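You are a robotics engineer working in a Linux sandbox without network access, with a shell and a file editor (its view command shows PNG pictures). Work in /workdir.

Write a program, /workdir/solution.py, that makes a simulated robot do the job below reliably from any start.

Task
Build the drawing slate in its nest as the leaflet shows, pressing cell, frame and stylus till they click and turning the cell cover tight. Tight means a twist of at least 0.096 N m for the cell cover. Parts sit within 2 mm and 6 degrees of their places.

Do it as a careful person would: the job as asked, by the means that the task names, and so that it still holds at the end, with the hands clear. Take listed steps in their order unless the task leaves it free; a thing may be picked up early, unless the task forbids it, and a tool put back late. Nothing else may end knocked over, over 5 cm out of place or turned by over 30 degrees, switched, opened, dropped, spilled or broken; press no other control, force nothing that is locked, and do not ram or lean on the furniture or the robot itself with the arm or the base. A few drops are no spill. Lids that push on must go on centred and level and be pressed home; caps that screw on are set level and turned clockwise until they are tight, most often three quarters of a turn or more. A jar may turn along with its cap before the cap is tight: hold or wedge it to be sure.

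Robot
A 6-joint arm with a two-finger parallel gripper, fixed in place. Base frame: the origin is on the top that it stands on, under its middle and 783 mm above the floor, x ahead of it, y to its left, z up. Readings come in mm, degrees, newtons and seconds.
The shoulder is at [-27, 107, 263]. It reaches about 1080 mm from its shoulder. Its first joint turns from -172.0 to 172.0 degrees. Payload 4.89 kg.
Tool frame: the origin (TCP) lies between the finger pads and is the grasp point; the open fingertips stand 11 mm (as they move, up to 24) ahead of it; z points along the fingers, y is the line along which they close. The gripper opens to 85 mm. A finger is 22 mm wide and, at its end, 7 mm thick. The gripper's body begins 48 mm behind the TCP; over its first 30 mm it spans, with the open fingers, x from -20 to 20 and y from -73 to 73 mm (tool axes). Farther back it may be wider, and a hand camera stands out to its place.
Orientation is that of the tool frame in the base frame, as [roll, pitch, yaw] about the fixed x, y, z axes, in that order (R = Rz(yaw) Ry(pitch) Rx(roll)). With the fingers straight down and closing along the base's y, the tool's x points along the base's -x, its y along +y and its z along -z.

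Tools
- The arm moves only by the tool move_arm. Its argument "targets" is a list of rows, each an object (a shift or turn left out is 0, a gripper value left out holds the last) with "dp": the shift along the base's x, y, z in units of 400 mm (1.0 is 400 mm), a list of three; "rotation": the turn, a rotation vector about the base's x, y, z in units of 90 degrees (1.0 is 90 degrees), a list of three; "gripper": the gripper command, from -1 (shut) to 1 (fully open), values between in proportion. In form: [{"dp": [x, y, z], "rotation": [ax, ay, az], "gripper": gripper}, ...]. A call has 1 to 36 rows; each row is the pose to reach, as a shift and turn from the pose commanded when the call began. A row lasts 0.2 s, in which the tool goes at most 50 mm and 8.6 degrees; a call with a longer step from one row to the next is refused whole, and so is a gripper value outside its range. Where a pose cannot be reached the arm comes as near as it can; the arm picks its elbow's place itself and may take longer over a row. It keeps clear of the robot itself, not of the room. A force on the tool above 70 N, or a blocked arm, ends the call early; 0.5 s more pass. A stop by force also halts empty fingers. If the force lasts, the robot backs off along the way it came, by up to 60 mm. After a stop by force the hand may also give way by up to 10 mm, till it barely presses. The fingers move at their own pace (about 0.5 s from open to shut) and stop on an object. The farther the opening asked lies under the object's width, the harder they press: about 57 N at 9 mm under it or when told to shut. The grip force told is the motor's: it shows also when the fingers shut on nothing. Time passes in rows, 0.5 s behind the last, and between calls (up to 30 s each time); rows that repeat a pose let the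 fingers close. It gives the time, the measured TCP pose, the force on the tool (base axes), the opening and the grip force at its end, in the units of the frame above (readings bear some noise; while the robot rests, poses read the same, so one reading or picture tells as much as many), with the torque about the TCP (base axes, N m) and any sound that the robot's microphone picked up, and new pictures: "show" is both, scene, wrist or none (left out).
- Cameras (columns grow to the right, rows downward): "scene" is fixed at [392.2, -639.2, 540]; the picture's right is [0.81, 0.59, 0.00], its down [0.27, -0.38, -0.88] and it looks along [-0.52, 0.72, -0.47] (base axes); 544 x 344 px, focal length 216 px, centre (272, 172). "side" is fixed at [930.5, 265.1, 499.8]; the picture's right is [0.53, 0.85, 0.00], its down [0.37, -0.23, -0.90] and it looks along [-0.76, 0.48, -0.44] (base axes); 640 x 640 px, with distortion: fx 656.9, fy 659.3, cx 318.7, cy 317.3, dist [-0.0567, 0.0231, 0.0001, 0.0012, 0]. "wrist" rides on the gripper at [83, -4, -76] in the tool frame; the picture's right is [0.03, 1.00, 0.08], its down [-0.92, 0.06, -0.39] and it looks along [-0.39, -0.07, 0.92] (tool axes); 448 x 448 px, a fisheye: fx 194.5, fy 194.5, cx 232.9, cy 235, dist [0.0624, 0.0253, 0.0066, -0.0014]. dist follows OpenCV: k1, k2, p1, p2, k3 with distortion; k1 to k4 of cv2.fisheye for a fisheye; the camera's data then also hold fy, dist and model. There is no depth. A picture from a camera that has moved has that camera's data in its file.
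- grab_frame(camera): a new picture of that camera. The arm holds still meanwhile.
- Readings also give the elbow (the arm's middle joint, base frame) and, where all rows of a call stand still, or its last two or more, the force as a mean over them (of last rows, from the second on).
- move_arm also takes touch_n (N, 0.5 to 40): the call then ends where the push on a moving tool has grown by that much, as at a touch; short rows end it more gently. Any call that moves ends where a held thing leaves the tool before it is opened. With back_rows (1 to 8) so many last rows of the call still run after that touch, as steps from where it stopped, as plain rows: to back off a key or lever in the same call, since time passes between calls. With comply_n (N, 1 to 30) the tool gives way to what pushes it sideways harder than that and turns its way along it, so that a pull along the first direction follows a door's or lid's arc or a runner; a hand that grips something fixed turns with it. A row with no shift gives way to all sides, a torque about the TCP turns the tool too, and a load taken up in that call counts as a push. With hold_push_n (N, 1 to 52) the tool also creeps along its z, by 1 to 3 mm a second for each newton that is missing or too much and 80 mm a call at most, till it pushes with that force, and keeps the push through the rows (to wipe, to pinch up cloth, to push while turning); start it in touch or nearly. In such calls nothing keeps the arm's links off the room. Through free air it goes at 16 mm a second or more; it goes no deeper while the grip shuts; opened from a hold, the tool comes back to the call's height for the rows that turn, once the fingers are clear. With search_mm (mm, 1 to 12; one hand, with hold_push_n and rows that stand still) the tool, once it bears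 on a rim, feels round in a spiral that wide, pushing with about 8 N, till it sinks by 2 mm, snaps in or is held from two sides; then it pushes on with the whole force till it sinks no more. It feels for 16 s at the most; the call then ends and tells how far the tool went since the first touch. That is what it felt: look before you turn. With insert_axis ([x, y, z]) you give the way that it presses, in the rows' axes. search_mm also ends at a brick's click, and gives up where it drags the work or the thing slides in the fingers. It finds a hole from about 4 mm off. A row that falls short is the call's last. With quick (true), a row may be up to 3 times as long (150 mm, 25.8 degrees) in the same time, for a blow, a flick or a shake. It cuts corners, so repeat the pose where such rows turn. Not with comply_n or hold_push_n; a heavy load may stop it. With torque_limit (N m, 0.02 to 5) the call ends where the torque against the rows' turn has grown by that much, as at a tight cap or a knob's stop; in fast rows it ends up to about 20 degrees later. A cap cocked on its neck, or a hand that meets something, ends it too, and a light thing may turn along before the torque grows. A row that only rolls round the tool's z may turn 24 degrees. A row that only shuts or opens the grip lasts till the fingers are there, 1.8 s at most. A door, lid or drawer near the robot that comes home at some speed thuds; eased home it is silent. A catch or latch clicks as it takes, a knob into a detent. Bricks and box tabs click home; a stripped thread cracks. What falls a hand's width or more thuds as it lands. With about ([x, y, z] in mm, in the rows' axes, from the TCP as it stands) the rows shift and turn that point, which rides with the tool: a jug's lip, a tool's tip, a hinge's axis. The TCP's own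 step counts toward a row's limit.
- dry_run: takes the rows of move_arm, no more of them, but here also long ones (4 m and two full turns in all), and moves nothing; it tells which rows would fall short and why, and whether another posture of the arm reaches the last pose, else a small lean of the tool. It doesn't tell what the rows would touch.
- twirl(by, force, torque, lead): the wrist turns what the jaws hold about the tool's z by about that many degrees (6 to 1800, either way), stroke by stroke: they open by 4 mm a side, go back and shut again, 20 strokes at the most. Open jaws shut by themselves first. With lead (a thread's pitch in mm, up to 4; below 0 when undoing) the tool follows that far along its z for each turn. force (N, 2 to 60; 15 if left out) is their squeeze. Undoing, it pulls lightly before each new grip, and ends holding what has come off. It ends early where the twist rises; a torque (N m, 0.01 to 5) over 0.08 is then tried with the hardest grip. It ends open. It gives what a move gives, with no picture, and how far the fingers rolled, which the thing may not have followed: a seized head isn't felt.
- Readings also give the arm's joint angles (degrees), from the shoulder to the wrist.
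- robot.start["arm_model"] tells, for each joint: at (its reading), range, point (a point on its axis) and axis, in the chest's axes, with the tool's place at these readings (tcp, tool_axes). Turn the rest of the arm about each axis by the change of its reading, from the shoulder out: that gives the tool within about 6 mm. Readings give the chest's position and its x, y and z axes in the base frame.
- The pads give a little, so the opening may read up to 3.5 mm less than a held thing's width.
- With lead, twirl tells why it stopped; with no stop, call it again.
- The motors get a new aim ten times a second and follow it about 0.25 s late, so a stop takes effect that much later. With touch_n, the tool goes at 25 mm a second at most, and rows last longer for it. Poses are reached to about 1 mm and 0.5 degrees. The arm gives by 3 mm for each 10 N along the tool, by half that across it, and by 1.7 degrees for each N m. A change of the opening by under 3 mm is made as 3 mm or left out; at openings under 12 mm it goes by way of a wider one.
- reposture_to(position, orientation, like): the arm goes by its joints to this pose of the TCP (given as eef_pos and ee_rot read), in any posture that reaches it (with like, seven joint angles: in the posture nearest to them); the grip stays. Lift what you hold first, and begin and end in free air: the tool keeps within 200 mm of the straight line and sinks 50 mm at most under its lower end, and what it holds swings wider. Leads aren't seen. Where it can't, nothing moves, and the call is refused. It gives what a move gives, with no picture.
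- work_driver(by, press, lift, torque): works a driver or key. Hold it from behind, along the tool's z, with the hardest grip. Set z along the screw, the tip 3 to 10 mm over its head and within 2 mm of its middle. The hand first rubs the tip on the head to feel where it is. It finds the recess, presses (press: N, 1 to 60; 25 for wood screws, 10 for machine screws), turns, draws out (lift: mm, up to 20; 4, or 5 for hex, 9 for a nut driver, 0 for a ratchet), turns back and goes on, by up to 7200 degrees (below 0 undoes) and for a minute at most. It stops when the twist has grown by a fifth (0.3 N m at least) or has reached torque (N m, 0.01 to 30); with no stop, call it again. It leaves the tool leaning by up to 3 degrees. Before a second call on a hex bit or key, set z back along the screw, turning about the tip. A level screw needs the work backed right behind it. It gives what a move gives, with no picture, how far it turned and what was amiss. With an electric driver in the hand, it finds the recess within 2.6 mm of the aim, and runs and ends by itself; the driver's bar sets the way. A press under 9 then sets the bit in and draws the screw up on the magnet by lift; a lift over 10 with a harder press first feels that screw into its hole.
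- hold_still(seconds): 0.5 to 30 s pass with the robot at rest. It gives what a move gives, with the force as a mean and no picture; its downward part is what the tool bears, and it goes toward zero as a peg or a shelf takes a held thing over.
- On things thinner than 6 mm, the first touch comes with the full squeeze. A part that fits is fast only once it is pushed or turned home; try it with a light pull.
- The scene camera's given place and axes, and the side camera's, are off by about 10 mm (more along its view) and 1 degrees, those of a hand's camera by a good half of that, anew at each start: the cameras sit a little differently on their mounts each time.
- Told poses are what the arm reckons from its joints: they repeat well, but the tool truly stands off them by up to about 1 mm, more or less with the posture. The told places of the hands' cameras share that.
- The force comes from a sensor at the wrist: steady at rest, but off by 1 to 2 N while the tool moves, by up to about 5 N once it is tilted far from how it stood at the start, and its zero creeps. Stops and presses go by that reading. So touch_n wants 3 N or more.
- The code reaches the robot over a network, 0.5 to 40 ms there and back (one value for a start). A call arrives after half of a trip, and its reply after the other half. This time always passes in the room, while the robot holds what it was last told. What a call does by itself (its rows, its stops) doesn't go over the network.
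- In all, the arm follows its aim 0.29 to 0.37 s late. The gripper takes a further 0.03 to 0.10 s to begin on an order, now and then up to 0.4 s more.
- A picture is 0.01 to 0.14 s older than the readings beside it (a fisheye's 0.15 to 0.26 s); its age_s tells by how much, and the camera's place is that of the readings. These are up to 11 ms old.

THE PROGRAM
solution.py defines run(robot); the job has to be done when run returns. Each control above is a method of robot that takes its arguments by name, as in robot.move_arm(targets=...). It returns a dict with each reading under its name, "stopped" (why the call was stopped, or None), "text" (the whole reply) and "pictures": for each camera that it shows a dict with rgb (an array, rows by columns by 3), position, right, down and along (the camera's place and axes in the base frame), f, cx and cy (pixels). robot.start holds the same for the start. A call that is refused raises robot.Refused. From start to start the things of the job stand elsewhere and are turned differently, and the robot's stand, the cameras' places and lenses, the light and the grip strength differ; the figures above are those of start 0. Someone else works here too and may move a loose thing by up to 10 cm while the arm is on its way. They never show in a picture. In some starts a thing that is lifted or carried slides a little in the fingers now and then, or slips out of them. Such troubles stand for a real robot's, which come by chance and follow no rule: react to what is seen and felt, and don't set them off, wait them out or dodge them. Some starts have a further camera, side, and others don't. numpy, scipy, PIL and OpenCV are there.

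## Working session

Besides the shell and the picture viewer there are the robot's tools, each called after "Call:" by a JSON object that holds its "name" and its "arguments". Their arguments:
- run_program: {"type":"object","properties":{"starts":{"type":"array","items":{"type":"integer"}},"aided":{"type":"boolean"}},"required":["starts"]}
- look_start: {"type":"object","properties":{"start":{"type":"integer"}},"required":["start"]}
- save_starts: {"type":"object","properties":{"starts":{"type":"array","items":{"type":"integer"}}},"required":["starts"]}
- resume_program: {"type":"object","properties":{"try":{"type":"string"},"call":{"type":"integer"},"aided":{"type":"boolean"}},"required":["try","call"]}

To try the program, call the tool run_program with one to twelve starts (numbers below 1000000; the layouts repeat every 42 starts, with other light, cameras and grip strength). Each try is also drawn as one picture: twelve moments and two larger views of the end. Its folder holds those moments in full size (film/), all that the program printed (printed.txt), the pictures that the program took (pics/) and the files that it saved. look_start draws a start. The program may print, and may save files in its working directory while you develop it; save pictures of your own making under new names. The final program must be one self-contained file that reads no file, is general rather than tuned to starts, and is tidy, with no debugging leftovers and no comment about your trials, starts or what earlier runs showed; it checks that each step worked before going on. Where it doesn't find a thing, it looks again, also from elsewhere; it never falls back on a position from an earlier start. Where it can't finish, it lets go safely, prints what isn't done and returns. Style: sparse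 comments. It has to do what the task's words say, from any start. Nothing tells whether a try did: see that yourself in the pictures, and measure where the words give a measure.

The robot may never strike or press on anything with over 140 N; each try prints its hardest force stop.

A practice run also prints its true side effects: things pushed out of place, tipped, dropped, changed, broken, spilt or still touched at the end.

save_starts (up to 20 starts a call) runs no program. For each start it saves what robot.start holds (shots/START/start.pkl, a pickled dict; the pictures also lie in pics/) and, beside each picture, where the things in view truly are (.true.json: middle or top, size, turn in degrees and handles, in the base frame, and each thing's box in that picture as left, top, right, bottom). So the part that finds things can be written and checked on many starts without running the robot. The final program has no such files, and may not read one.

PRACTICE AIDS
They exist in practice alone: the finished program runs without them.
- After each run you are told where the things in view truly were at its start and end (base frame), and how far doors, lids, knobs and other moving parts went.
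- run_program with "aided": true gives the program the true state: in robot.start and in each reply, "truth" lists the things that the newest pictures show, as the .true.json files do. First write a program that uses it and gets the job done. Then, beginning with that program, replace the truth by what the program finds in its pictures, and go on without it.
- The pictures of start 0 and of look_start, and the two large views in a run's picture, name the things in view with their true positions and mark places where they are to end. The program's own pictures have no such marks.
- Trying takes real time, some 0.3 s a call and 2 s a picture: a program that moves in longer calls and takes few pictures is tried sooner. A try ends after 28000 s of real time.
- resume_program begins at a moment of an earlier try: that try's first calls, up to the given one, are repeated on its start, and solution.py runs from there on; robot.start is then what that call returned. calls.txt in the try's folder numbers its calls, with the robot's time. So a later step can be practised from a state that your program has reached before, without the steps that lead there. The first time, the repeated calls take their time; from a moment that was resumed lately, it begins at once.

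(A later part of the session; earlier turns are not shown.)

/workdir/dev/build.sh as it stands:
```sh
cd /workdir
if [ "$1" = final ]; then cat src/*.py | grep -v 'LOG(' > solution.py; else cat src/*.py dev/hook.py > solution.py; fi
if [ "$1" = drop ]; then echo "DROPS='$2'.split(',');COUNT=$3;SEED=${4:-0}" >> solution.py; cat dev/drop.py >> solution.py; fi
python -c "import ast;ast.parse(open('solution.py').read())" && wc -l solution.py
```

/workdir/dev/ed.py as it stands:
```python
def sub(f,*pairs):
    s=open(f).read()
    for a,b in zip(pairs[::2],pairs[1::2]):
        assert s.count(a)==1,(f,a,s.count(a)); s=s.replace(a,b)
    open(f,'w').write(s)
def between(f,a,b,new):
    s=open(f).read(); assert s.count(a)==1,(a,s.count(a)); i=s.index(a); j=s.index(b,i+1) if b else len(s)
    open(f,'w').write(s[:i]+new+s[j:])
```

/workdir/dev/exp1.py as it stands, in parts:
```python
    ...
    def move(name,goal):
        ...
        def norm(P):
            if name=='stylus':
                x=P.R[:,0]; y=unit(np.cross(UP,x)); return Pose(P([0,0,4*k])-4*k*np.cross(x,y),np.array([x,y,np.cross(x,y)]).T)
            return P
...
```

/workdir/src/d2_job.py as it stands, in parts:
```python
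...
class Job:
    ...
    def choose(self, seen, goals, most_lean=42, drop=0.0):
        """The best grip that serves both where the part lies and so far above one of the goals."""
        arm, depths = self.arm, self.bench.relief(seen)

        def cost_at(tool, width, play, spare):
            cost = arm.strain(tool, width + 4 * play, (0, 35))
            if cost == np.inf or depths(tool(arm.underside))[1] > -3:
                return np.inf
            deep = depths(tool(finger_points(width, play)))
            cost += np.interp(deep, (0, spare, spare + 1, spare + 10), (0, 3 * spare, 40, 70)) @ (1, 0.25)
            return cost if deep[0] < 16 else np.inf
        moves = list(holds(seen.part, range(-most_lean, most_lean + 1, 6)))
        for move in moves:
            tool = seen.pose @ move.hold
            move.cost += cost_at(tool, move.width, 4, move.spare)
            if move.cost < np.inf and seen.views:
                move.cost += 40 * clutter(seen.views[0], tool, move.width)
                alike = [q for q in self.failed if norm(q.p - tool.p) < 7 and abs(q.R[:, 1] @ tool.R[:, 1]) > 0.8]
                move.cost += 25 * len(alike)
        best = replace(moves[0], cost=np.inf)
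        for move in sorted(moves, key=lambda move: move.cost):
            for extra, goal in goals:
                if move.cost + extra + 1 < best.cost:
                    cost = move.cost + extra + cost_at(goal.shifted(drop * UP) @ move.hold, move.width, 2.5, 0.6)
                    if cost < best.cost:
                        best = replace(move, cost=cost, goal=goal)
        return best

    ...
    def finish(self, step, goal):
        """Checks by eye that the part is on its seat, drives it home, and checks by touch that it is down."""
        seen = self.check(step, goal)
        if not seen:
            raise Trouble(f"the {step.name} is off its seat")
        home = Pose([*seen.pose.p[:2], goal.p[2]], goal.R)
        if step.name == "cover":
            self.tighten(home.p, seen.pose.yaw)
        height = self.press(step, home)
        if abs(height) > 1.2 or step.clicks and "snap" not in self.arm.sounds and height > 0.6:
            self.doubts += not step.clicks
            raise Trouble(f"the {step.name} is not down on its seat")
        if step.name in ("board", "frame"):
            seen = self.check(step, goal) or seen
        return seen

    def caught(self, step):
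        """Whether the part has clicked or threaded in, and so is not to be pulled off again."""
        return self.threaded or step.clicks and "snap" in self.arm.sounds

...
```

Call:
{"name": "resume_program", "arguments": {"try": "126_start16813", "call": 502, "aided": true}}

```text
start 16813: the program ran to its end; ended at 1411 s after 276 calls; force stops 0; side effects: none; picture: runs/129_start16813/film.png
truly, at the start (base frame, mm): round magnet middle [468.0, -606.0, 10.0], turned 131.0 degrees; round magnet middle [611.0, -754.0, 10.0], turned -52.0 degrees; slate circuit board middle [427.0, -407.0, 8.0], turned 127.0 degrees; erase key middle [400.0, -557.0, -1.0], turned 28.0 degrees; lock slider middle [598.0, -379.0, 1.0], turned 68.0 degrees; screen panel middle [360.0, -326.0, 8.0], turned 128.0 degrees; coin cell middle [542.0, -677.0, 9.0], turned -32.0 degrees; slate frame middle [483.0, -258.0, 13.0], turned 166.0 degrees; cell cover middle [579.0, -709.0, 6.0], turned -114.0 degrees; stylus middle [276.0, -444.0, -3.0], turned 102.0 degrees; slate parts board middle [408.0, -335.0, 2.0], turned -50.0 degrees; front shell middle [676.0, -183.0, 3.0], turned -46.0 degrees; battery middle [701.0, -221.0, 3.0], turned 136.0 degrees; toy handle number two middle [709.0, -214.0, -1.0], turned 136.0 degrees
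truly, at the end (base frame, mm): round magnet middle [618.0, -540.0, 5.0], turned -176.0 degrees; round magnet middle [590.0, -509.0, 5.0], turned -33.0 degrees; slate circuit board middle [648.0, -574.0, 9.0], turned -49.0 degrees; erase key middle [636.0, -586.0, 15.0], turned 100.0 degrees; lock slider middle [599.0, -572.0, 11.0], turned 131.0 degrees; screen panel middle [604.0, -524.0, 11.0], turned 132.0 degrees; coin cell middle [659.0, -564.0, 10.0], turned -15.0 degrees; slate frame middle [615.0, -537.0, 16.0], turned -49.0 degrees; cell cover middle [659.0, -565.0, 20.0], turned -135.0 degrees; stylus middle [630.0, -502.0, 21.0], turned -48.0 degrees; slate back middle [615.0, -537.0, 7.0], turned -49.0 degrees; small parts board middle [558.0, -696.0, 0.0], turned -45.0 degrees; slate leaflet middle [838.0, -777.0, 127.0], turned -48.0 degrees; slate parts board middle [408.0, -335.0, 2.0], turned -50.0 degrees; battery middle [941.0, -447.0, 3.0], turned 127.0 degrees; front shell middle [922.0, -406.0, 3.0], turned -55.0 degrees
Trying the stylus again: the stylus was not gripped.
Trying the stylus again: the stylus is not down on its seat.
Trying the stylus again: the stylus is not down on its seat.
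Trying the stylus again: the stylus is not down on its seat.
Trying the stylus again: the stylus is not down on its seat.
Trying the stylus again: the stylus is not down on its seat.
Trying the stylus again: the stylus is not down on its seat.
Trying the stylus again: the stylus is not down on its seat.
Trying the stylus again: the stylus is not down on its seat.
Trying the stylus again: the stylus is not down on its seat.
Trying the stylus again: the stylus is not down on its seat.
Trying the stylus again: the stylus is not down on its seat.
Trying the stylus again: the stylus is not down on its seat.
Trying the stylus again: the stylus is not down on its seat.
Stopped: the stylus would not go in: the stylus is not down on its seat. Not done: stylus.
troubles 14
```

```bash
cd /workdir && cat $(ls -d runs/*16813 | tail -1)/log.txt | cut -c1-150 | tail -70
```

```text
 1149 #30 inspect stylus [-15.93 34.46 15.64] -0.03 0.22 [0.88 0.85] False | err [-0.24 0.55 -0.99] -0.29 tilt 165
 1149 #30 CHECK stylus [ 0.95 0.7 -0.49] -0.03 0.18
 1155 #32 inspect stylus [-15.93 34.38 15.89] -0.06 0.05 [0.89 0.72] False | err [-0.31 0.51 -0.74] -0.32 tilt 165
 1155 #32 CHECK stylus [ 0.95 0.62 -0.24] -0.06 0.15
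 1162 #32 press stylus -1.23
 1166 #32 HEIGHT stylus -1.23 snap
 1167 #32 TROUBLE stylus the stylus is not down on its seat
 1180 #35 inspect stylus [-16.39 33.99 16.81] 0.51 0.89 [0.64 0.44 0.94] False | err [-0.87 0.55 0.18] 0.25 tilt 165
 1180 #35 CHECK stylus [0.49 0.24 0.68] 0.51 0.79
 1185 #37 inspect stylus [-16.18 34.41 16.46] 0.10 0.59 [0.92 0.91] False | err [-0.43 0.69 -0.18] -0.16 tilt 165
 1185 #37 CHECK stylus [0.7 0.66 0.33] 0.10 0.50
 1194 #37 press stylus -1.55
 1197 #37 HEIGHT stylus -1.65 snap
 1198 #37 TROUBLE stylus the stylus is not down on its seat
 1206 #39 inspect stylus [-15.97 34.08 16.04] 0.10 0.18 [0.89 0.88] False | err [-0.55 0.33 -0.59] -0.17 tilt 165
 1206 #39 CHECK stylus [ 0.91 0.32 -0.08] 0.10 0.15
 1210 #41 inspect stylus [-15.95 34.42 15.75] 0.05 0.14 [0.89 0.85] False | err [-0.29 0.54 -0.89] -0.21 tilt 165
 1210 #41 CHECK stylus [ 0.93 0.66 -0.38] 0.05 0.14
 1218 #41 press stylus -1.57
 1222 #41 HEIGHT stylus -1.55 snap
 1223 #41 TROUBLE stylus the stylus is not down on its seat
 1231 #43 inspect stylus [-16.16 34.4 16.31] 0.08 0.20 [0.91 0.88] False | err [-0.44 0.69 -0.33] -0.19 tilt 165
 1231 #43 CHECK stylus [0.72 0.65 0.18] 0.08 0.17
 1235 #45 inspect stylus [-15.93 34.15 15.68] 0.08 0.05 [0.9 0.87] False | err [-0.49 0.36 -0.95] -0.18 tilt 165
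 1235 #45 CHECK stylus [ 0.94 0.39 -0.44] 0.09 0.21
 1244 #45 press stylus -1.63
 1247 #45 HEIGHT stylus -1.73 snap
 1248 #45 TROUBLE stylus the stylus is not down on its seat
 1256 #47 inspect stylus [-16.2 34.53 15.86] 0.04 0.25 [0.86 0.87] False | err [-0.36 0.8 -0.77] -0.22 tilt 165
 1256 #47 CHECK stylus [ 0.68 0.78 -0.27] 0.04 0.20
 1262 #49 inspect stylus [-16.16 34.55 16. ] 0.03 0.31 [0.88 0.89] False | err [-0.32 0.78 -0.64] -0.23 tilt 165
 1262 #49 CHECK stylus [ 0.72 0.8 -0.13] 0.03 0.24
 1270 #49 press stylus -1.43
 1274 #49 HEIGHT stylus -1.53 snap
 1275 #49 TROUBLE stylus the stylus is not down on its seat
 1283 #51 inspect stylus [-16.21 34.29 16.03] 0.03 0.27 [0.89 0.84] False | err [-0.56 0.64 -0.6 ] -0.23 tilt 165
 1283 #51 CHECK stylus [ 0.67 0.53 -0.1 ] 0.03 0.21
 1288 #53 inspect stylus [-16.1 34.44 16. ] 0.06 0.20 [0.9 0.86] False | err [-0.37 0.66 -0.63] -0.20 tilt 165
 1288 #53 CHECK stylus [ 0.78 0.68 -0.13] 0.06 0.16
 1296 #53 press stylus -1.67
 1300 #53 HEIGHT stylus -1.77 snap
 1301 #53 TROUBLE stylus the stylus is not down on its seat
 1308 #55 inspect stylus [-16.19 34.37 16.13] 0.05 0.46 [0.87 0.86] False | err [-0.48 0.67 -0.5 ] -0.21 tilt 165
 1308 #55 CHECK stylus [0.69 0.61 0.01] 0.05 0.38
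 1313 #57 inspect stylus [-16.18 34.41 15.83] 0.06 0.24 [0.89 0.87] False | err [-0.45 0.71 -0.8 ] -0.20 tilt 165
 1313 #57 CHECK stylus [ 0.7 0.65 -0.3 ] 0.06 0.19
 1322 #57 press stylus -1.43
 1325 #57 HEIGHT stylus -1.43 snap
 1326 #57 TROUBLE stylus the stylus is not down on its seat
 1334 #59 inspect stylus [-16.08 34.25 15.82] 0.05 0.19 [0.89 0.85] False | err [-0.5 0.53 -0.81] -0.22 tilt 165
 1334 #59 CHECK stylus [ 0.8 0.49 -0.31] 0.05 0.16
 1339 #61 inspect stylus [-16.21 34.13 16.05] 0.05 0.07 [0.89 0.87] False | err [-0.68 0.55 -0.59] -0.22 tilt 165
 1339 #61 CHECK stylus [ 0.67 0.38 -0.08] 0.05 0.15
 1347 #61 press stylus -1.33
 1351 #61 HEIGHT stylus -1.43 snap
 1352 #61 TROUBLE stylus the stylus is not down on its seat
 1359 #63 inspect stylus [-16.12 34.45 15.86] 0.07 0.10 [0.89 0.87] False | err [-0.38 0.69 -0.77] -0.19 tilt 165
 1359 #63 CHECK stylus [ 0.76 0.7 -0.27] 0.07 0.14
 1364 #65 inspect stylus [-15.82 34.41 15.76] 0.04 0.10 [0.88 0.86] False | err [-0.21 0.45 -0.87] -0.23 tilt 165
 1364 #65 CHECK stylus [ 1.05 0.66 -0.37] 0.04 0.14
 1372 #65 press stylus -1.33
 1376 #65 HEIGHT stylus -1.33 snap
 1377 #65 TROUBLE stylus the stylus is not down on its seat
 1385 #67 inspect stylus [-15.99 34.51 16.19] 0.13 0.93 [0.89 0.77] False | err [-0.21 0.6 -0.44] -0.14 tilt 165
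 1385 #67 CHECK stylus [0.89 0.76 0.06] 0.12 0.83
 1391 #69 inspect stylus [-16.17 34.6 15.79] 0.02 0.11 [0.88 0.9 ] False | err [-0.3 0.83 -0.84] -0.25 tilt 165
 1391 #69 CHECK stylus [ 0.71 0.84 -0.34] 0.02 0.14
 1398 #69 press stylus -1.77
 1402 #69 HEIGHT stylus -1.67 snap
 1403 #69 TROUBLE stylus the stylus is not down on its seat
```

```bash
cd /workdir; head -34 runs/129_start16813/log.txt | cut -c1-160; grep -h "HEIGHT" runs/{088,101,118}_*/log.txt | awk '{n[$4]++; s[$4]+=$5; if(!($4 in lo)||$5<lo[$4])lo[$4]=$5; if(!($4 in hi)||$5>hi[$4])hi[$4]=$5} END{for(k in n)print k,n[k],s[k]/n[k],lo[k],hi[k]}'
```

```text
  990 #10 inspect stylus [-248.88 -155.94 -7.19] 167.60 0.99 [0.83 0.83] False | err [-0.36 0.66 0.17] 0.34 tilt 82
  990 #10 choose 70.27 7.50 [ 0. 0. 25.17] lean 0.00 yaw 0.00
  998 #11 pre [-0.02 0.04 0.14] [0.82 0.82 0.75] | err [-0.38 0.7 0.3 ] 0.31 tilt 82
 1010 #11 touched 3.38
 1013 #12 grip [ 0.32 0. -4.98] -3.40 0.20 | hand [0.77 3.24 2.33] -179 tilt 132
 1013 #12 TROUBLE stylus the stylus was not gripped
 1023 #14 inspect stylus [-250.13 -161.07 -6.84] 167.84 0.48 [0.84 0.79] False | err [-0.04 1.2 0.51] -0.42 tilt 165
 1023 #14 choose 12.00 7.50 [-11.25 0. 25.17] lean 0.00 yaw 0.00
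 1029 #15 pre [-0.01 -0.04 -0.08] [0.84 0.79 0.73] | err [-0.05 1.16 0.43] -0.44 tilt 165
 1040 #15 touched -1.96
 1044 #16 grip [ 0.09 -0. 2.06] -0.30 43.80 | hand [-10.33 0.61 -4.65] -180 tilt 160
 1052 #17 carried -0.30 | hand [-12.52 -0.39 -4.74] -180 tilt 160
 1063 #18 poke 0 0 [ 0.03 0.12 -0.22] slid 0.00
 1073 #20 inspect stylus [-16.81 33.95 15.93] 0.02 0.32 [0.93 0.89] False | err [-0.21 0.86 -0.7 ] -0.24 tilt 165
 1073 #20 CHECK stylus [ 0.07 0.19 -0.2 ] 0.02 0.26
 1081 #20 press stylus -1.73
 1083 #20 push 8 -1.93 
 1085 #20 push 14 -2.13 snap
 1089 #20 HEIGHT stylus -1.45 snap
 1090 #20 TROUBLE stylus the stylus is not down on its seat
 1097 #22 inspect stylus [-16.4 34.16 15.75] 0.08 0.12 [0.87 0.87] False | err [-0.79 0.71 -0.88] -0.18 tilt 165
 1097 #22 CHECK stylus [ 0.48 0.4 -0.38] 0.08 0.14
 1102 #24 inspect stylus [-16.5 34.38 16.26] 0.10 0.34 [0.91 0.86] False | err [-0.68 0.92 -0.37] -0.16 tilt 165
 1102 #24 CHECK stylus [0.38 0.62 0.14] 0.10 0.26
 1110 #24 press stylus -1.45
 1114 #24 HEIGHT stylus -1.35 snap
 1115 #24 TROUBLE stylus the stylus is not down on its seat
 1122 #26 inspect stylus [-15.98 34.44 15.9 ] 0.05 0.47 [0.88 0.84] False | err [-0.28 0.56 -0.74] -0.22 tilt 165
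 1122 #26 CHECK stylus [ 0.9 0.68 -0.23] 0.05 0.39
 1128 #28 inspect stylus [-16.11 34.27 16.36] 0.06 0.56 [0.9 0.83] False | err [-0.49 0.55 -0.27] -0.20 tilt 165
 1128 #28 CHECK stylus [0.77 0.52 0.23] 0.06 0.47
 1136 #28 press stylus -1.51
 1140 #28 HEIGHT stylus -1.41 snap
 1140 #28 TROUBLE stylus the stylus is not down on its seat
screen 37 0.152703 -0.14 2.35
key 74 -0.163243 -0.64 0.17
cell 36 -0.0236111 -0.24 0.40
board 36 -0.0858333 -0.34 0.26
magnet 72 -0.05375 -0.41 0.40
frame 36 0.204167 -0.39 0.86
cover 36 -0.224444 -0.64 0.04
slider 74 -0.0318919 -0.43 0.40
stylus 36 -0.0255556 -0.36 0.46
```

```bash
cd /workdir && rm dev/fin_126_start16813.pkl; sh dev/build.sh; python dev/mkfin.py 126_start16813 5.5 9
```

```text
1889 solution.py
cal [ 614.64 -536.22   -1.  ] -48.26468219174643 0.9376739456092791 0.5962631506137405 [-4.92 -0.85  8.46] | layout [ 615.32 -536.85    0.91] -48.42595729826752 0.9370921598652355
```

Call:
{"name": "resume_program", "arguments": {"try": "126_start16813", "call": 502, "aided": true}}

```text
start 16813: the program ran to its end; ended at 1274 s after 171 calls; force stops 0; side effects: none; picture: runs/130_start16813/film.png
truly, at the start (base frame, mm): round magnet middle [468.0, -606.0, 10.0], turned 131.0 degrees; round magnet middle [611.0, -754.0, 10.0], turned -52.0 degrees; slate circuit board middle [427.0, -407.0, 8.0], turned 127.0 degrees; erase key middle [400.0, -557.0, -1.0], turned 28.0 degrees; lock slider middle [598.0, -379.0, 1.0], turned 68.0 degrees; screen panel middle [360.0, -326.0, 8.0], turned 128.0 degrees; coin cell middle [542.0, -677.0, 9.0], turned -32.0 degrees; slate frame middle [483.0, -258.0, 13.0], turned 166.0 degrees; cell cover middle [579.0, -709.0, 6.0], turned -114.0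 degrees; stylus middle [276.0, -444.0, -3.0], turned 102.0 degrees; slate parts board middle [408.0, -335.0, 2.0], turned -50.0 degrees; front shell middle [676.0, -183.0, 3.0], turned -46.0 degrees; battery middle [701.0, -221.0, 3.0], turned 136.0 degrees; toy handle number two middle [709.0, -214.0, -1.0], turned 136.0 degrees
truly, at the end (base frame, mm): erase key middle [636.0, -586.0, 15.0], turned 100.0 degrees; lock slider middle [598.0, -572.0, 11.0], turned 131.0 degrees; screen panel middle [604.0, -524.0, 11.0], turned 132.0 degrees; slate frame middle [615.0, -538.0, 16.0], turned -48.0 degrees; cell cover middle [659.0, -565.0, 20.0], turned -135.0 degrees; stylus middle [629.0, -502.0, 21.0], turned -48.0 degrees; slate back middle [615.0, -538.0, 7.0], turned -48.0 degrees; small parts board middle [558.0, -696.0, 0.0], turned -45.0 degrees; slate leaflet middle [838.0, -777.0, 127.0], turned -48.0 degrees; slate parts board middle [408.0, -335.0, 2.0], turned -50.0 degrees; battery middle [941.0, -447.0, 3.0], turned 127.0 degrees; front shell middle [922.0, -406.0, 3.0], turned -55.0 degrees; toy handle number two middle [709.0, -214.0, -1.0], turned 136.0 degrees; toy handle number three middle [950.0, -440.0, -1.0], turned 127.0 degrees; battery lead middle [957.0, -411.0, 9.0]; front shell middle [676.0, -183.0, 3.0], turned -46.0 degrees
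Trying the stylus again: something is in the way beside the stylus.
Trying the stylus again: something is in the way beside the stylus.
Trying the stylus again: something is in the way beside the stylus.
Trying the stylus again: something is in the way beside the stylus.
Trying the stylus again: something is in the way beside the stylus.
Trying the stylus again: something is in the way beside the stylus.
troubles 6
```

```bash
cd /workdir && cat $(ls -d runs/*16813 | tail -1)/log.txt | grep -v " pre " | cut -c1-130 | head -60
```

```text
  989 #10 inspect stylus [-249.21 -155.75 -6.42] 167.56 0.34 [0.81 0.76] False | err [-0.46 1.07 -0.57] 0.30 tilt 82
  989 #10 choose 66.40 7.50 [ 0. 0. 25.17] lean 0.00 yaw 0.00
 1009 #11 touched 4.46
 1009 #11 TROUBLE stylus something is in the way beside the stylus
 1020 #13 inspect stylus [-249.07 -155.41 -7.37] 167.78 0.83 [0.85 0.81] False | err [-0.1 1.16 -1.52] 0.52 tilt 75
 1020 #13 choose 72.78 7.50 [11.25 0. 25.17] lean 0.00 yaw 0.00
 1043 #14 touched 5.46
 1043 #14 TROUBLE stylus something is in the way beside the stylus
 1054 #16 inspect stylus [-249.01 -155.52 -6.56] 167.82 1.42 [0.82 0.8 ] False | err [-0.13 1.01 -0.71] 0.55 tilt 75
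 1054 #16 choose 71.54 7.50 [-11.25 0. 25.17] lean 0.00 yaw 0.00
 1069 #17 touched 4.12
 1069 #17 TROUBLE stylus something is in the way beside the stylus
 1080 #19 inspect stylus [-249.06 -155.63 -7.98] 167.81 0.34 [0.78 0.78] False | err [-0.28 1.04 -2.13] 0.54 tilt 75
 1080 #19 choose 97.91 7.50 [ 0. 0. 25.17] lean 0.00 yaw 0.00
 1092 #20 touched 5.58
 1092 #20 TROUBLE stylus something is in the way beside the stylus
 1100 #22 inspect stylus [-249.22 -155.38 -7.03] 167.82 0.04 [0.84 0.73] False | err [-0.21 1.35 -1.18] 0.56 tilt 75
 1100 #22 choose 96.73 7.50 [-11.25 0. 25.17] lean 0.00 yaw 0.00
 1111 #23 touched 5.15
 1111 #23 TROUBLE stylus something is in the way beside the stylus
 1122 #25 inspect stylus [-249.12 -155.47 -7. ] 167.92 1.06 [0.82 0.81] False | err [-0.17 1.15 -1.14] 0.65 tilt 75
 1122 #25 choose 96.69 7.50 [11.25 0. 25.17] lean 0.00 yaw 0.00
 1137 #26 touched 5.34
 1137 #26 TROUBLE stylus something is in the way beside the stylus
 1146 #28 inspect stylus [-248.87 -155.49 -7.15] 167.89 0.18 [0.84 0.76] False | err [-0.06 1.02 -1.29] 0.62 tilt 75
 1146 #28 choose 115.02 7.50 [-28.13 0. 25.17] lean 0.00 yaw -151.00
 1160 #29 touched -0.53
 1164 #30 grip [0.32 0. 0.62] -0.30 42.50 | hand [26.96 -0.87 -4.9 ] 0 tilt 75
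 1175 #31 shelved [-0.05 -0.3 3.21] | hand [28.57 0.47 -5.57] 0 tilt 75
 1186 #33 inspect stylus [-18.37 -1.16 12.27] 29.29 0.06 [0.65 0.61] False | err [-0.46 0.69 -1.95] 0.02 tilt 75
 1186 #33 choose 21.96 7.50 [ 0. 0. 25.17] lean 0.00 yaw 0.00
 1198 #34 touched -0.31
 1203 #35 grip [-0.01 -0. 0.41] -0.30 43.00 | hand [-0.7 -0.63 -5.42] -180 tilt 71
 1207 #36 carried -0.30 | hand [-1.13 -0.5 -4.82] -180 tilt 71
 1214 #37 poke 0 0 [0.12 0.13 0.41] slid 0.00
 1224 #39 inspect stylus [-16.03 33.79 15.57] 0.03 0.22 [0.87 0.82] False | err [ 0.19 0.18 -2.57] -0.23 tilt 75
 1224 #39 CHECK stylus [ 0.85 0.04 -0.56] 0.03 0.18
 1232 #39 press stylus -0.25
 1234 #39 push 8 -0.59 
 1236 #39 push 14 -0.75 snap
 1239 #39 HEIGHT stylus 0.35 snap
 1256 #40 press slider 0.13
 1258 #40 HEIGHT slider 0.15 snap
 1266 #40 press key 0.04
 1268 #40 HEIGHT key 0.04 snap
```

```bash
cd /workdir && cat > dev/e.py <<'E'
from ed import *
sub('src/d2_job.py','''                alike = [q for q in self.failed if norm(q.p - tool.p) < 7 and abs(q.R[:, 1] @ tool.R[:, 1]) > 0.8]
                move.cost += 25 * len(alike)
''','''                near = [q for q in self.failed if norm(q.p - tool.p) < max(7, seen.part.size[0] / 7)]
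                move.cost += 25 * sum(abs(q.R[:, 1] @ tool.R[:, 1]) > 0.8 for q in near)
''','''        if abs(height) > 1.2 or step.clicks and "snap" not in self.arm.sounds and height > 0.6:
''','''        low, high = (-2.2, 1.2) if self.caught(step) else (-1.2, 0.6 if step.clicks else 1.2)
        if not low <= height <= high:
''')
E
python dev/e.py; sh dev/build.sh final; python dev/unused.py; awk 'length>120' solution.py; grep -c -E "LOG|truth|open\(f|pickle" solution.py; rm -rf bak/src_131; cp -r src bak/src_131; cp solution.py bak/solution_final_131.py; df -h /workdir | tail -1
```

```text
1809 solution.py
0
/dev/vda        252G   27G   55G  33% /
```

Call:
{"name": "run_program", "arguments": {"starts": [16817,16820,16821,16822,16823,16827,16829,16830,16831,16832,16833,16835]}}

```text
start 16817: the program ran to its end; ended at 1054 s after 547 calls; force stops 0; side effects: none; picture: runs/131_start16817/film.png
truly, at the start (base frame, mm): round magnet middle [872.0, -218.0, 9.0], turned -39.0 degrees; round magnet middle [982.0, -231.0, 9.0], turned -12.0 degrees; slate circuit board middle [629.0, -80.0, 8.0], turned -4.0 degrees; erase key middle [853.0, -161.0, -1.0], turned -112.0 degrees; lock slider middle [875.0, 37.0, 1.0], turned -176.0 degrees; screen panel middle [513.0, -81.0, 8.0], turned -31.0 degrees; coin cell middle [775.0, -210.0, 8.0], turned 158.0 degrees; slate frame middle [587.0, 44.0, 7.0], turned -90.0 degrees; cell cover middle [1042.0, -223.0, 5.0], turned 139.0 degrees; stylus middle [449.0, 0.0, 2.0], turned -163.0 degrees; front shell middle [647.0, 251.0, 3.0], turned -4.0 degrees; slate parts board middle [562.0, -46.0, 1.0], turned -3.0 degrees; battery lead middle [672.0, 277.0, 9.0]; battery middle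 [691.0, 240.0, 2.0], turned 178.0 degrees; toy handle number two middle [691.0, 252.0, -1.0], turned 178.0 degrees
truly, at the end (base frame, mm): round magnet middle [803.0, -45.0, 5.0], turned 1.0 degrees; round magnet middle [847.0, -49.0, 5.0], turned -7.0 degrees; slate circuit board middle [895.0, -54.0, 9.0], turned -6.0 degrees; erase key middle [893.0, -71.0, 15.0], turned -51.0 degrees; lock slider middle [855.0, -87.0, 11.0], turned 174.0 degrees; screen panel middle [825.0, -47.0, 11.0], turned -6.0 degrees; coin cell middle [897.0, -39.0, 10.0], turned 174.0 degrees; slate frame middle [843.0, -49.0, 16.0], turned -6.0 degrees; cell cover middle [896.0, -39.0, 21.0], turned 82.0 degrees; stylus middle [829.0, -11.0, 21.0], turned -6.0 degrees; slate back middle [843.0, -49.0, 7.0], turned -6.0 degrees; small parts board middle [903.0, -220.0, -1.0], turned -6.0 degrees; slate leaflet middle [1170.0, -73.0, 128.0], turned -6.0 degrees; slate parts board middle [562.0, -46.0, 1.0], turned -3.0 degrees; battery middle [691.0, 240.0, 2.0], turned 178.0 degrees; battery middle [1020.0, 238.0, 2.0], turned 169.0 degrees

start 16820: the program ran to its end; ended at 1047 s after 586 calls; force stops 0; side effects: none; picture: runs/131_start16820/film.png
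truly, at the start (base frame, mm): round magnet middle [928.0, 194.0, 9.0], turned -133.0 degrees; round magnet middle [850.0, 126.0, 9.0], turned 27.0 degrees; slate circuit board middle [642.0, 36.0, 10.0], turned 21.0 degrees; erase key middle [727.0, 105.0, 1.0], turned -66.0 degrees; lock slider middle [643.0, 169.0, -2.0], turned 134.0 degrees; screen panel middle [560.0, -42.0, 10.0], turned -136.0 degrees; coin cell middle [777.0, 44.0, 9.0], turned -124.0 degrees; slate frame middle [614.0, 61.0, 14.0], turned 120.0 degrees; cell cover middle [802.0, 42.0, 7.0], turned 159.0 degrees; stylus middle [582.0, -111.0, 4.0], turned 12.0 degrees; slate parts board middle [573.0, 12.0, 3.0], turned 40.0 degrees; front shell middle [380.0, 283.0, 5.0], turned 44.0 degrees; battery middle [417.0, 308.0, 4.0], turned -134.0 degrees; toy handle number two middle [409.0, 316.0, 1.0], turned -134.0 degrees; slate back middle [733.0, 225.0, 9.0], turned 42.0 degrees
truly, at the end (base frame, mm): round magnet middle [736.0, 227.0, 7.0], turned -87.0 degrees; round magnet middle [705.0, 199.0, 7.0], turned 87.0 degrees; slate circuit board middle [771.0, 258.0, 11.0], turned 42.0 degrees; erase key middle [783.0, 245.0, 17.0], turned -99.0 degrees; lock slider middle [770.0, 208.0, 13.0], turned 42.0 degrees; screen panel middle [721.0, 213.0, 13.0], turned -138.0 degrees; coin cell middle [761.0, 269.0, 12.0], turned -124.0 degrees; slate frame middle [734.0, 225.0, 18.0], turned 42.0 degrees; cell cover middle [762.0, 270.0, 22.0], turned 59.0 degrees; stylus middle [697.0, 239.0, 23.0], turned 42.0 degrees; slate back middle [734.0, 225.0, 9.0], turned 42.0 degrees; small parts board middle [870.0, 140.0, 1.0], turned 45.0 degrees; slate parts board middle [573.0, 14.0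, 3.0], turned 41.0 degrees; slate leaflet middle [972.0, 464.0, 120.0], turned 41.0 degrees; battery middle [417.0, 308.0, 4.0], turned -134.0 degrees; toy handle number two middle [409.0, 316.0, 1.0], turned -134.0 degrees

start 16821: the program ran to its end; ended at 918 s after 505 calls; force stops 1, the hardest at 70 N; side effects: none; picture: runs/131_start16821/film.png
truly, at the start (base frame, mm): round magnet middle [261.0, 688.0, 6.0], turned 56.0 degrees; round magnet middle [283.0, 789.0, 6.0], turned -67.0 degrees; slate circuit board middle [155.0, 600.0, 8.0], turned -81.0 degrees; erase key middle [193.0, 379.0, -2.0], turned -58.0 degrees; lock slider middle [17.0, 722.0, 0.0], turned -43.0 degrees; screen panel middle [129.0, 488.0, 7.0], turned -98.0 degrees; coin cell middle [310.0, 895.0, 5.0], turned -91.0 degrees; slate frame middle [26.0, 569.0, 10.0], turned 61.0 degrees; cell cover middle [208.0, 782.0, -2.0], turned 133.0 degrees; stylus middle [228.0, 590.0, 1.0], turned 97.0 degrees; slate parts board middle [109.0, 538.0, 0.0], turned 78.0 degrees; front shell middle [-190.0, 617.0, 2.0], turned 82.0 degrees; slate back middle [125.0, 787.0, 6.0], turned 80.0 degrees; battery middle [-176.0, 660.0, 1.0], turned -96.0 degrees; toy handle number two middle [-188.0, 661.0, -2.0], turned -96.0 degrees; battery lead middle [-214.0, 644.0, 8.0]
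truly, at the end (base frame, mm): round magnet middle [126.0, 791.0, 4.0], turned 139.0 degrees; round magnet middle [118.0, 748.0, 4.0], turned 29.0 degrees; slate circuit board middle [135.0, 838.0, 8.0], turned 80.0 degrees; erase key middle [153.0, 835.0, 14.0], turned -88.0 degrees; lock slider middle [165.0, 796.0, 10.0], turned -101.0 degrees; screen panel middle [122.0, 769.0, 10.0], turned -100.0 degrees; coin cell middle [120.0, 841.0, 10.0], turned -142.0 degrees; slate frame middle [125.0, 787.0, 15.0], turned 80.0 degrees; cell cover middle [119.0, 842.0, 20.0], turned -136.0 degrees; stylus middle [86.0, 776.0, 20.0], turned 80.0 degrees; slate back middle [125.0, 787.0, 6.0], turned 80.0 degrees; small parts board middle [291.0, 816.0, -2.0], turned 78.0 degrees; slate parts board middle [109.0, 538.0, 0.0], turned 78.0 degrees; slate leaflet middle [162.0, 1109.0, 122.0], turned 79.0 degrees; battery middle [-147.0, 988.0, 1.0], turned -105.0 degrees; battery middle [-176.0, 660.0, 1.0], turned -96.0 degrees

start 16822: the program ran to its end; ended at 879 s after 476 calls; force stops 0; side effects: none; picture: runs/131_start16822/film.png
truly, at the start (base frame, mm): round magnet middle [224.0, 688.0, 5.0], turned -128.0 degrees; round magnet middle [242.0, 777.0, 5.0], turned 78.0 degrees; slate circuit board middle [156.0, 596.0, 6.0], turned 98.0 degrees; erase key middle [275.0, 586.0, -4.0], turned -176.0 degrees; lock slider middle [296.0, 803.0, -2.0], turned -122.0 degrees; screen panel middle [152.0, 484.0, 5.0], turned -85.0 degrees; coin cell middle [259.0, 869.0, 4.0], turned 101.0 degrees; slate frame middle [-27.0, 591.0, 3.0], turned -3.0 degrees; cell cover middle [178.0, 742.0, -3.0], turned 71.0 degrees; stylus middle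 [222.0, 526.0, 6.0], turned 86.0 degrees; battery middle [-196.0, 643.0, 0.0], turned -95.0 degrees; front shell middle [-209.0, 600.0, 0.0], turned 83.0 degrees; toy handle number two middle [-207.0, 644.0, -4.0], turned -95.0 degrees; battery lead middle [-232.0, 626.0, 7.0]; slate parts board middle [122.0, 533.0, -1.0], turned 86.0 degrees; slate back middle [103.0, 776.0, 4.0], turned 81.0 degrees
truly, at the end (base frame, mm): round magnet middle [103.0, 781.0, 3.0], turned -52.0 degrees; round magnet middle [97.0, 740.0, 3.0], turned 154.0 degrees; slate circuit board middle [111.0, 826.0, 7.0], turned 81.0 degrees; erase key middle [127.0, 823.0, 12.0], turned -174.0 degrees; lock slider middle [140.0, 786.0, 8.0], turned -100.0 degrees; screen panel middle [100.0, 760.0, 8.0], turned -99.0 degrees; coin cell middle [96.0, 829.0, 8.0], turned 171.0 degrees; slate frame middle [103.0, 777.0, 13.0], turned 81.0 degrees; cell cover middle [96.0, 828.0, 17.0], turned 85.0 degrees; stylus middle [66.0, 765.0, 18.0], turned 81.0 degrees; slate back middle [103.0, 777.0, 4.0], turned 81.0 degrees; small parts board middle [247.0, 800.0, -3.0], turned 78.0 degrees; slate parts board middle [122.0, 533.0, -1.0], turned 86.0 degrees; slate leaflet middle [157.0, 1109.0, 118.0], turned 82.0 degrees; battery middle [-173.0, 972.0, 0.0], turned -104.0 degrees; front shell middle [-192.0, 931.0, 0.0], turned 74.0 degrees

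start 16823: the program ran to its end; ended at 914 s after 515 calls; force stops 0; side effects: none; picture: runs/131_start16823/film.png
truly, at the start (base frame, mm): round magnet middle [171.0, 690.0, 11.0], turned 72.0 degrees; round magnet middle [192.0, 899.0, 11.0], turned -92.0 degrees; slate circuit board middle [88.0, 570.0, 13.0], turned 80.0 degrees; erase key middle [217.0, 762.0, 3.0], turned -160.0 degrees; lock slider middle [201.0, 808.0, 11.0], turned 117.0 degrees; screen panel middle [81.0, 453.0, 13.0], turned 69.0 degrees; coin cell middle [179.0, 797.0, 11.0], turned 80.0 degrees; slate frame middle [-84.0, 477.0, 13.0], turned 122.0 degrees; cell cover middle [189.0, 834.0, 9.0], turned -49.0 degrees; stylus middle [109.0, 646.0, 0.0], turned 171.0 degrees; front shell middle [-261.0, 582.0, 7.0], turned 87.0 degrees; battery middle [-251.0, 626.0, 7.0], turned -91.0 degrees; battery lead middle [-287.0, 607.0, 13.0]; toy handle number two middle [-263.0, 627.0, 3.0], turned -91.0 degrees; slate parts board middle [49.0, 500.0, 6.0], turned 87.0 degrees; slate back middle [37.0, 781.0, 11.0], turned 85.0 degrees
truly, at the end (base frame, mm): round magnet middle [33.0, 739.0, 10.0], turned 119.0 degrees; round magnet middle [37.0, 785.0, 10.0], turned -95.0 degrees; slate circuit board middle [41.0, 836.0, 14.0], turned 86.0 degrees; erase key middle [59.0, 834.0, 20.0], turned -119.0 degrees; lock slider middle [77.0, 794.0, 16.0], turned 85.0 degrees; screen panel middle [35.0, 762.0, 16.0], turned 85.0 degrees; coin cell middle [25.0, 837.0, 15.0], turned 76.0 degrees; slate frame middle [36.0, 781.0, 21.0], turned 85.0 degrees; cell cover middle [25.0, 837.0, 26.0], turned -6.0 degrees; stylus middle [-3.0, 765.0, 27.0], turned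 85.0 degrees; slate back middle [36.0, 781.0, 11.0], turned 85.0 degrees; small parts board middle [184.0, 823.0, 3.0], turned 85.0 degrees; slate parts board middle [49.0, 500.0, 6.0], turned 87.0 degrees; slate leaflet middle [58.0, 1108.0, 130.0], turned 85.0 degrees; battery middle [-251.0, 626.0, 7.0], turned -91.0 degrees; front shell middle [-268.0, 914.0, 7.0], turned 78.0 degrees
Trying the frame again: it slipped out of the fingers.

start 16827: the program ran to its end; ended at 971 s after 541 calls; force stops 0; side effects: none; picture: runs/131_start16827/film.png
truly, at the start (base frame, mm): round magnet middle [708.0, 53.0, 12.0], turned -138.0 degrees; round magnet middle [786.0, 106.0, 12.0], turned 37.0 degrees; slate circuit board middle [588.0, 5.0, 13.0], turned -111.0 degrees; erase key middle [784.0, 168.0, 2.0], turned -61.0 degrees; lock slider middle [691.0, 89.0, 5.0], turned 42.0 degrees; screen panel middle [493.0, -66.0, 13.0], turned 48.0 degrees; coin cell middle [862.0, 163.0, 11.0], turned 52.0 degrees; slate frame middle [459.0, 115.0, 10.0], turned -43.0 degrees; cell cover middle [922.0, 138.0, 3.0], turned -72.0 degrees; stylus middle [528.0, -149.0, 6.0], turned -142.0 degrees; battery middle [345.0, 269.0, 6.0], turned -134.0 degrees; toy handle number two middle [337.0, 277.0, 2.0], turned -134.0 degrees; front shell middle [308.0, 244.0, 6.0], turned 44.0 degrees; battery lead middle [306.0, 279.0, 12.0]; slate parts board middle [506.0, -6.0, 5.0], turned 38.0 degrees; slate back middle [662.0, 188.0, 11.0], turned 42.0 degrees
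truly, at the end (base frame, mm): round magnet middle [666.0, 190.0, 9.0], turned -85.0 degrees; round magnet middle [631.0, 159.0, 9.0], turned 77.0 degrees; slate circuit board middle [704.0, 225.0, 14.0], turned 42.0 degrees; erase key middle [717.0, 211.0, 20.0], turned -107.0 degrees; lock slider middle [701.0, 169.0, 16.0], turned 42.0 degrees; screen panel middle [648.0, 175.0, 16.0], turned 42.0 degrees; coin cell middle [693.0, 237.0, 15.0], turned 61.0 degrees; slate frame middle [662.0, 188.0, 21.0], turned 42.0 degrees; cell cover middle [692.0, 237.0, 26.0], turned -132.0 degrees; stylus middle [622.0, 203.0, 27.0], turned 42.0 degrees; slate back middle [662.0, 188.0, 11.0], turned 42.0 degrees; small parts board middle [804.0, 120.0, 2.0], turned 37.0 degrees; slate parts board middle [506.0, -6.0, 5.0], turned 38.0 degrees; slate leaflet middle [901.0, 400.0, 123.0], turned 41.0 degrees; battery middle [345.0, 269.0, 6.0], turned -134.0 degrees; toy handle number two middle [337.0, 277.0, 2.0], turned -134.0 degrees

start 16829: the program ran to its end; ended at 1111 s after 628 calls; force stops 0; side effects: none; picture: runs/131_start16829/film.png
truly, at the start (base frame, mm): round magnet middle [752.0, -38.0, 5.0], turned 10.0 degrees; round magnet middle [850.0, -29.0, 5.0], turned -3.0 degrees; slate circuit board middle [620.0, 39.0, 8.0], turned 166.0 degrees; erase key middle [1010.0, -68.0, -3.0], turned 153.0 degrees; lock slider middle [890.0, 14.0, 0.0], turned 130.0 degrees; screen panel middle [503.0, 34.0, 7.0], turned 36.0 degrees; coin cell middle [952.0, -31.0, 4.0], turned 165.0 degrees; slate frame middle [549.0, 163.0, 11.0], turned 13.0 degrees; cell cover middle [855.0, -85.0, -2.0], turned 156.0 degrees; stylus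 middle [659.0, 32.0, 1.0], turned 79.0 degrees; slate parts board middle [544.0, 72.0, 0.0], turned 5.0 degrees
truly, at the end (base frame, mm): round magnet middle [821.0, 111.0, 4.0], turned 91.0 degrees; round magnet middle [775.0, 109.0, 4.0], turned 63.0 degrees; slate circuit board middle [872.0, 112.0, 9.0], turned 2.0 degrees; erase key middle [872.0, 92.0, 15.0], turned 71.0 degrees; lock slider middle [835.0, 71.0, 11.0], turned -179.0 degrees; screen panel middle [798.0, 110.0, 11.0], turned 2.0 degrees; coin cell middle [872.0, 128.0, 10.0], turned -176.0 degrees; slate frame middle [817.0, 110.0, 16.0], turned 2.0 degrees; cell cover middle [872.0, 128.0, 21.0], turned 150.0 degrees; stylus middle [797.0, 148.0, 22.0], turned 2.0 degrees; slate back middle [817.0, 110.0, 6.0], turned 2.0 degrees; small parts board middle [875.0, -31.0, -3.0], turned 2.0 degrees; slate leaflet middle [1140.0, 140.0, 122.0], turned 0.0 degrees; slate parts board middle [544.0, 72.0, 0.0], turned 5.0 degrees; battery middle [956.0, 417.0, 1.0], turned 177.0 degrees; front shell middle [913.0, 428.0, 1.0], turned -5.0 degrees
Trying the frame again: it slipped out of the fingers.

start 16830: the program ran to its end; ended at 1253 s after 640 calls; force stops 0; side effects: none; picture: runs/131_start16830/film.png
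truly, at the start (base frame, mm): round magnet middle [820.0, -60.0, 12.0], turned 1.0 degrees; round magnet middle [1011.0, -55.0, 12.0], turned -13.0 degrees; slate circuit board middle [644.0, 20.0, 11.0], turned 1.0 degrees; erase key middle [961.0, -61.0, 8.0], turned -38.0 degrees; lock slider middle [884.0, 1.0, 4.0], turned -156.0 degrees; screen panel middle [535.0, 3.0, 11.0], turned 7.0 degrees; coin cell middle [912.0, -62.0, 11.0], turned 12.0 degrees; slate frame middle [672.0, 160.0, 6.0], turned 103.0 degrees; cell cover middle [942.0, -118.0, 2.0], turned -109.0 degrees; stylus middle [625.0, -123.0, 0.0], turned 168.0 degrees
truly, at the end (base frame, mm): round magnet middle [853.0, 72.0, 8.0], turned 48.0 degrees; round magnet middle [811.0, 70.0, 8.0], turned -6.0 degrees; slate circuit board middle [899.0, 74.0, 12.0], turned 2.0 degrees; erase key middle [900.0, 57.0, 18.0], turned 0.0 degrees; lock slider middle [866.0, 37.0, 14.0], turned -177.0 degrees; screen panel middle [832.0, 71.0, 14.0], turned 3.0 degrees; coin cell middle [898.0, 89.0, 13.0], turned 42.0 degrees; slate frame middle [849.0, 72.0, 18.0], turned 3.0 degrees; cell cover middle [898.0, 88.0, 23.0], turned -133.0 degrees; stylus middle [830.0, 105.0, 24.0], turned 3.0 degrees; slate back middle [849.0, 72.0, 10.0], turned 3.0 degrees; small parts board middle [938.0, -59.0, 3.0], turned 1.0 degrees; slate leaflet middle [1143.0, 102.0, 119.0], turned 6.0 degrees; slate parts board middle [573.0, 44.0, 4.0], turned 5.0 degrees; battery middle [655.0, 335.0, 6.0], turned -173.0 degrees; front shell middle [937.0, 391.0, 6.0], turned -4.0 degrees
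Trying the key again: the key is off its seat.
Trying the key again: the key is off its seat.

start 16831: the program ran to its end; ended at 1067 s after 575 calls; force stops 0; side effects: none; picture: runs/131_start16831/film.png
truly, at the start (base frame, mm): round magnet middle [863.0, 87.0, 10.0], turned -144.0 degrees; round magnet middle [791.0, 26.0, 10.0], turned 45.0 degrees; slate circuit board middle [568.0, -54.0, 10.0], turned -153.0 degrees; erase key middle [666.0, 10.0, 1.0], turned 171.0 degrees; lock slider middle [897.0, 113.0, 9.0], turned 18.0 degrees; screen panel middle [483.0, -121.0, 10.0], turned 45.0 degrees; coin cell middle [716.0, -38.0, 9.0], turned -129.0 degrees; slate frame middle [471.0, 5.0, 14.0], turned -142.0 degrees; cell cover middle [713.0, 53.0, 1.0], turned -49.0 degrees; stylus middle [810.0, -16.0, -1.0], turned 42.0 degrees; slate parts board middle [495.0, -69.0, 3.0], turned 36.0 degrees
truly, at the end (base frame, mm): round magnet middle [675.0, 134.0, 7.0], turned -92.0 degrees; round magnet middle [642.0, 108.0, 7.0], turned 95.0 degrees; slate circuit board middle [713.0, 162.0, 11.0], turned 38.0 degrees; erase key middle [723.0, 148.0, 17.0], turned 178.0 degrees; lock slider middle [706.0, 112.0, 13.0], turned 37.0 degrees; screen panel middle [659.0, 121.0, 13.0], turned 37.0 degrees; coin cell middle [704.0, 173.0, 12.0], turned -128.0 degrees; slate frame middle [672.0, 132.0, 17.0], turned 37.0 degrees; cell cover middle [704.0, 174.0, 22.0], turned -113.0 degrees; stylus middle [638.0, 149.0, 23.0], turned 37.0 degrees; slate back middle [672.0, 132.0, 9.0], turned 37.0 degrees; small parts board middle [805.0, 41.0, 1.0], turned 40.0 degrees; slate parts board middle [495.0, -69.0, 3.0],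 turned 36.0 degrees; slate leaflet middle [928.0, 337.0, 131.0], turned 37.0 degrees; battery middle [364.0, 241.0, 4.0], turned -139.0 degrees; toy handle number two middle [356.0, 249.0, 1.0], turned -139.0 degrees
Trying the magnet again: the magnet is off its seat.

start 16832: the program ran to its end; ended at 1143 s after 625 calls; force stops 0; side effects: none; picture: runs/131_start16832/film.png
truly, at the start (base frame, mm): round magnet middle [160.0, 689.0, 12.0], turned 96.0 degrees; round magnet middle [172.0, 785.0, 12.0], turned -103.0 degrees; slate circuit board middle [109.0, 575.0, 12.0], turned -97.0 degrees; erase key middle [34.0, 882.0, 3.0], turned 179.0 degrees; lock slider middle [207.0, 640.0, 5.0], turned -5.0 degrees; screen panel middle [106.0, 465.0, 12.0], turned -123.0 degrees; coin cell middle [171.0, 877.0, 11.0], turned -111.0 degrees; slate frame middle [-70.0, 491.0, 10.0], turned -81.0 degrees; cell cover middle [227.0, 913.0, 3.0], turned 21.0 degrees; stylus middle [8.0, 657.0, 1.0], turned 158.0 degrees; front shell middle [-269.0, 573.0, 7.0], turned 88.0 degrees; battery middle [-260.0, 618.0, 7.0], turned -90.0 degrees; toy handle number two middle [-272.0, 618.0, 3.0], turned -90.0 degrees; slate parts board middle [73.0, 505.0, 5.0], turned 89.0 degrees; foam tray middle [-610.0, 446.0, 22.0], turned -91.0 degrees
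truly, at the end (base frame, mm): round magnet middle [24.0, 783.0, 9.0], turned -176.0 degrees; round magnet middle [22.0, 742.0, 9.0], turned -22.0 degrees; slate circuit board middle [27.0, 829.0, 13.0], turned 86.0 degrees; erase key middle [44.0, 828.0, 19.0], turned 0.0 degrees; lock slider middle [61.0, 792.0, 15.0], turned 85.0 degrees; screen panel middle [23.0, 762.0, 15.0], turned -94.0 degrees; coin cell middle [12.0, 830.0, 14.0], turned -106.0 degrees; slate frame middle [24.0, 780.0, 19.0], turned 86.0 degrees; cell cover middle [13.0, 830.0, 24.0], turned -35.0 degrees; stylus middle [-11.0, 765.0, 25.0], turned 86.0 degrees; slate back middle [24.0, 780.0, 11.0], turned 86.0 degrees; small parts board middle [168.0, 807.0, 3.0], turned 88.0 degrees; slate parts board middle [73.0, 505.0, 5.0], turned 89.0 degrees; slate leaflet middle [37.0, 1107.0, 133.0], turned 86.0 degrees; battery middle [-260.0, 618.0, 7.0], turned -90.0 degrees; front shell middle [-284.0, 904.0, 7.0], turned 79.0 degrees

start 16833: the program ran to its end; ended at 984 s after 542 calls; force stops 0; side effects: none; picture: runs/131_start16833/film.png
truly, at the start (base frame, mm): round magnet middle [612.0, -396.0, 6.0], turned 163.0 degrees; round magnet middle [698.0, -447.0, 6.0], turned 167.0 degrees; slate circuit board middle [558.0, -242.0, 7.0], turned -20.0 degrees; erase key middle [653.0, -227.0, -3.0], turned -15.0 degrees; lock slider middle [699.0, -502.0, -1.0], turned -108.0 degrees; screen panel middle [457.0, -186.0, 7.0], turned -32.0 degrees; coin cell middle [786.0, -501.0, 5.0], turned -40.0 degrees; slate frame middle [565.0, -124.0, 10.0], turned 169.0 degrees; cell cover middle [697.0, -386.0, -2.0], turned 116.0 degrees; stylus middle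 [476.0, -296.0, 1.0], turned 99.0 degrees; front shell middle [701.0, 35.0, 1.0], turned -29.0 degrees; battery middle [736.0, 7.0, 1.0], turned 153.0 degrees; toy handle number two middle [741.0, 17.0, -3.0], turned 153.0 degrees; slate parts board middle [515.0, -179.0, 0.0], turned -32.0 degrees
truly, at the end (base frame, mm): round magnet middle [755.0, -322.0, 4.0], turned 179.0 degrees; round magnet middle [719.0, -300.0, 4.0], turned -116.0 degrees; slate circuit board middle [795.0, -346.0, 8.0], turned -31.0 degrees; erase key middle [786.0, -361.0, 13.0], turned -70.0 degrees; lock slider middle [746.0, -359.0, 9.0], turned -31.0 degrees; screen panel middle [737.0, -312.0, 9.0], turned -31.0 degrees; coin cell middle [803.0, -334.0, 9.0], turned -107.0 degrees; slate frame middle [752.0, -320.0, 14.0], turned -31.0 degrees; cell cover middle [803.0, -333.0, 19.0], turned -179.0 degrees; stylus middle [755.0, -281.0, 19.0], turned -31.0 degrees; slate back middle [752.0, -320.0, 5.0], turned -31.0 degrees; small parts board middle [720.0, -463.0, -3.0], turned -30.0 degrees; slate leaflet middle [1020.0, -479.0, 119.0], turned -31.0 degrees; slate parts board middle [515.0, -179.0, 0.0], turned -32.0 degrees; battery middle [736.0, 7.0, 1.0], turned 153.0 degrees; battery middle [1034.0, -134.0, 1.0], turned 144.0 degrees
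Trying the stylus again: something is in the way beside the stylus.

start 16835: the program ran to its end; ended at 1133 s after 622 calls; force stops 0; side effects: none; picture: runs/131_start16835/film.png
truly, at the start (base frame, mm): round magnet middle [715.0, -573.0, 10.0], turned 143.0 degrees; round magnet middle [630.0, -516.0, 10.0], turned -35.0 degrees; slate circuit board middle [485.0, -311.0, 9.0], turned -41.0 degrees; erase key middle [750.0, -581.0, 6.0], turned -84.0 degrees; lock slider middle [621.0, -444.0, -3.0], turned 143.0 degrees; screen panel middle [385.0, -268.0, 9.0], turned 143.0 degrees; coin cell middle [550.0, -457.0, 9.0], turned -43.0 degrees; slate frame middle [406.0, -146.0, 10.0], turned -29.0 degrees; cell cover middle [535.0, -516.0, 0.0], turned -116.0 degrees; stylus middle [576.0, -304.0, -2.0], turned -128.0 degrees; front shell middle [640.0, -26.0, 4.0], turned -32.0 degrees; battery middle [673.0, -57.0, 3.0], turned 150.0 degrees; toy handle number two middle [679.0, -47.0, 0.0], turned 150.0 degrees; slate parts board middle [442.0, -256.0, 2.0], turned -26.0 degrees; slate back middle [667.0, -383.0, 7.0], turned -34.0 degrees; front shell middle [932.0, -182.0, 4.0], turned -41.0 degrees
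truly, at the end (base frame, mm): round magnet middle [670.0, -386.0, 6.0], turned -159.0 degrees; round magnet middle [636.0, -362.0, 6.0], turned 5.0 degrees; slate circuit board middle [709.0, -412.0, 10.0], turned -35.0 degrees; erase key middle [700.0, -426.0, 15.0], turned -118.0 degrees; lock slider middle [660.0, -422.0, 12.0], turned -35.0 degrees; screen panel middle [653.0, -374.0, 12.0], turned 146.0 degrees; coin cell middle [717.0, -400.0, 11.0], turned -21.0 degrees; slate frame middle [667.0, -384.0, 16.0], turned -34.0 degrees; cell cover middle [717.0, -400.0, 21.0], turned -170.0 degrees; stylus middle [673.0, -346.0, 21.0], turned -34.0 degrees; slate back middle [667.0, -384.0, 7.0], turned -34.0 degrees; small parts board middle [650.0, -530.0, 0.0], turned -35.0 degrees; slate parts board middle [442.0, -256.0, 2.0], turned -26.0 degrees; slate leaflet middle [939.0, -554.0, 122.0], turned -38.0 degrees; battery middle [961.0, -217.0, 3.0], turned 141.0 degrees; battery middle [673.0, -57.0, 3.0], turned 150.0 degrees
```

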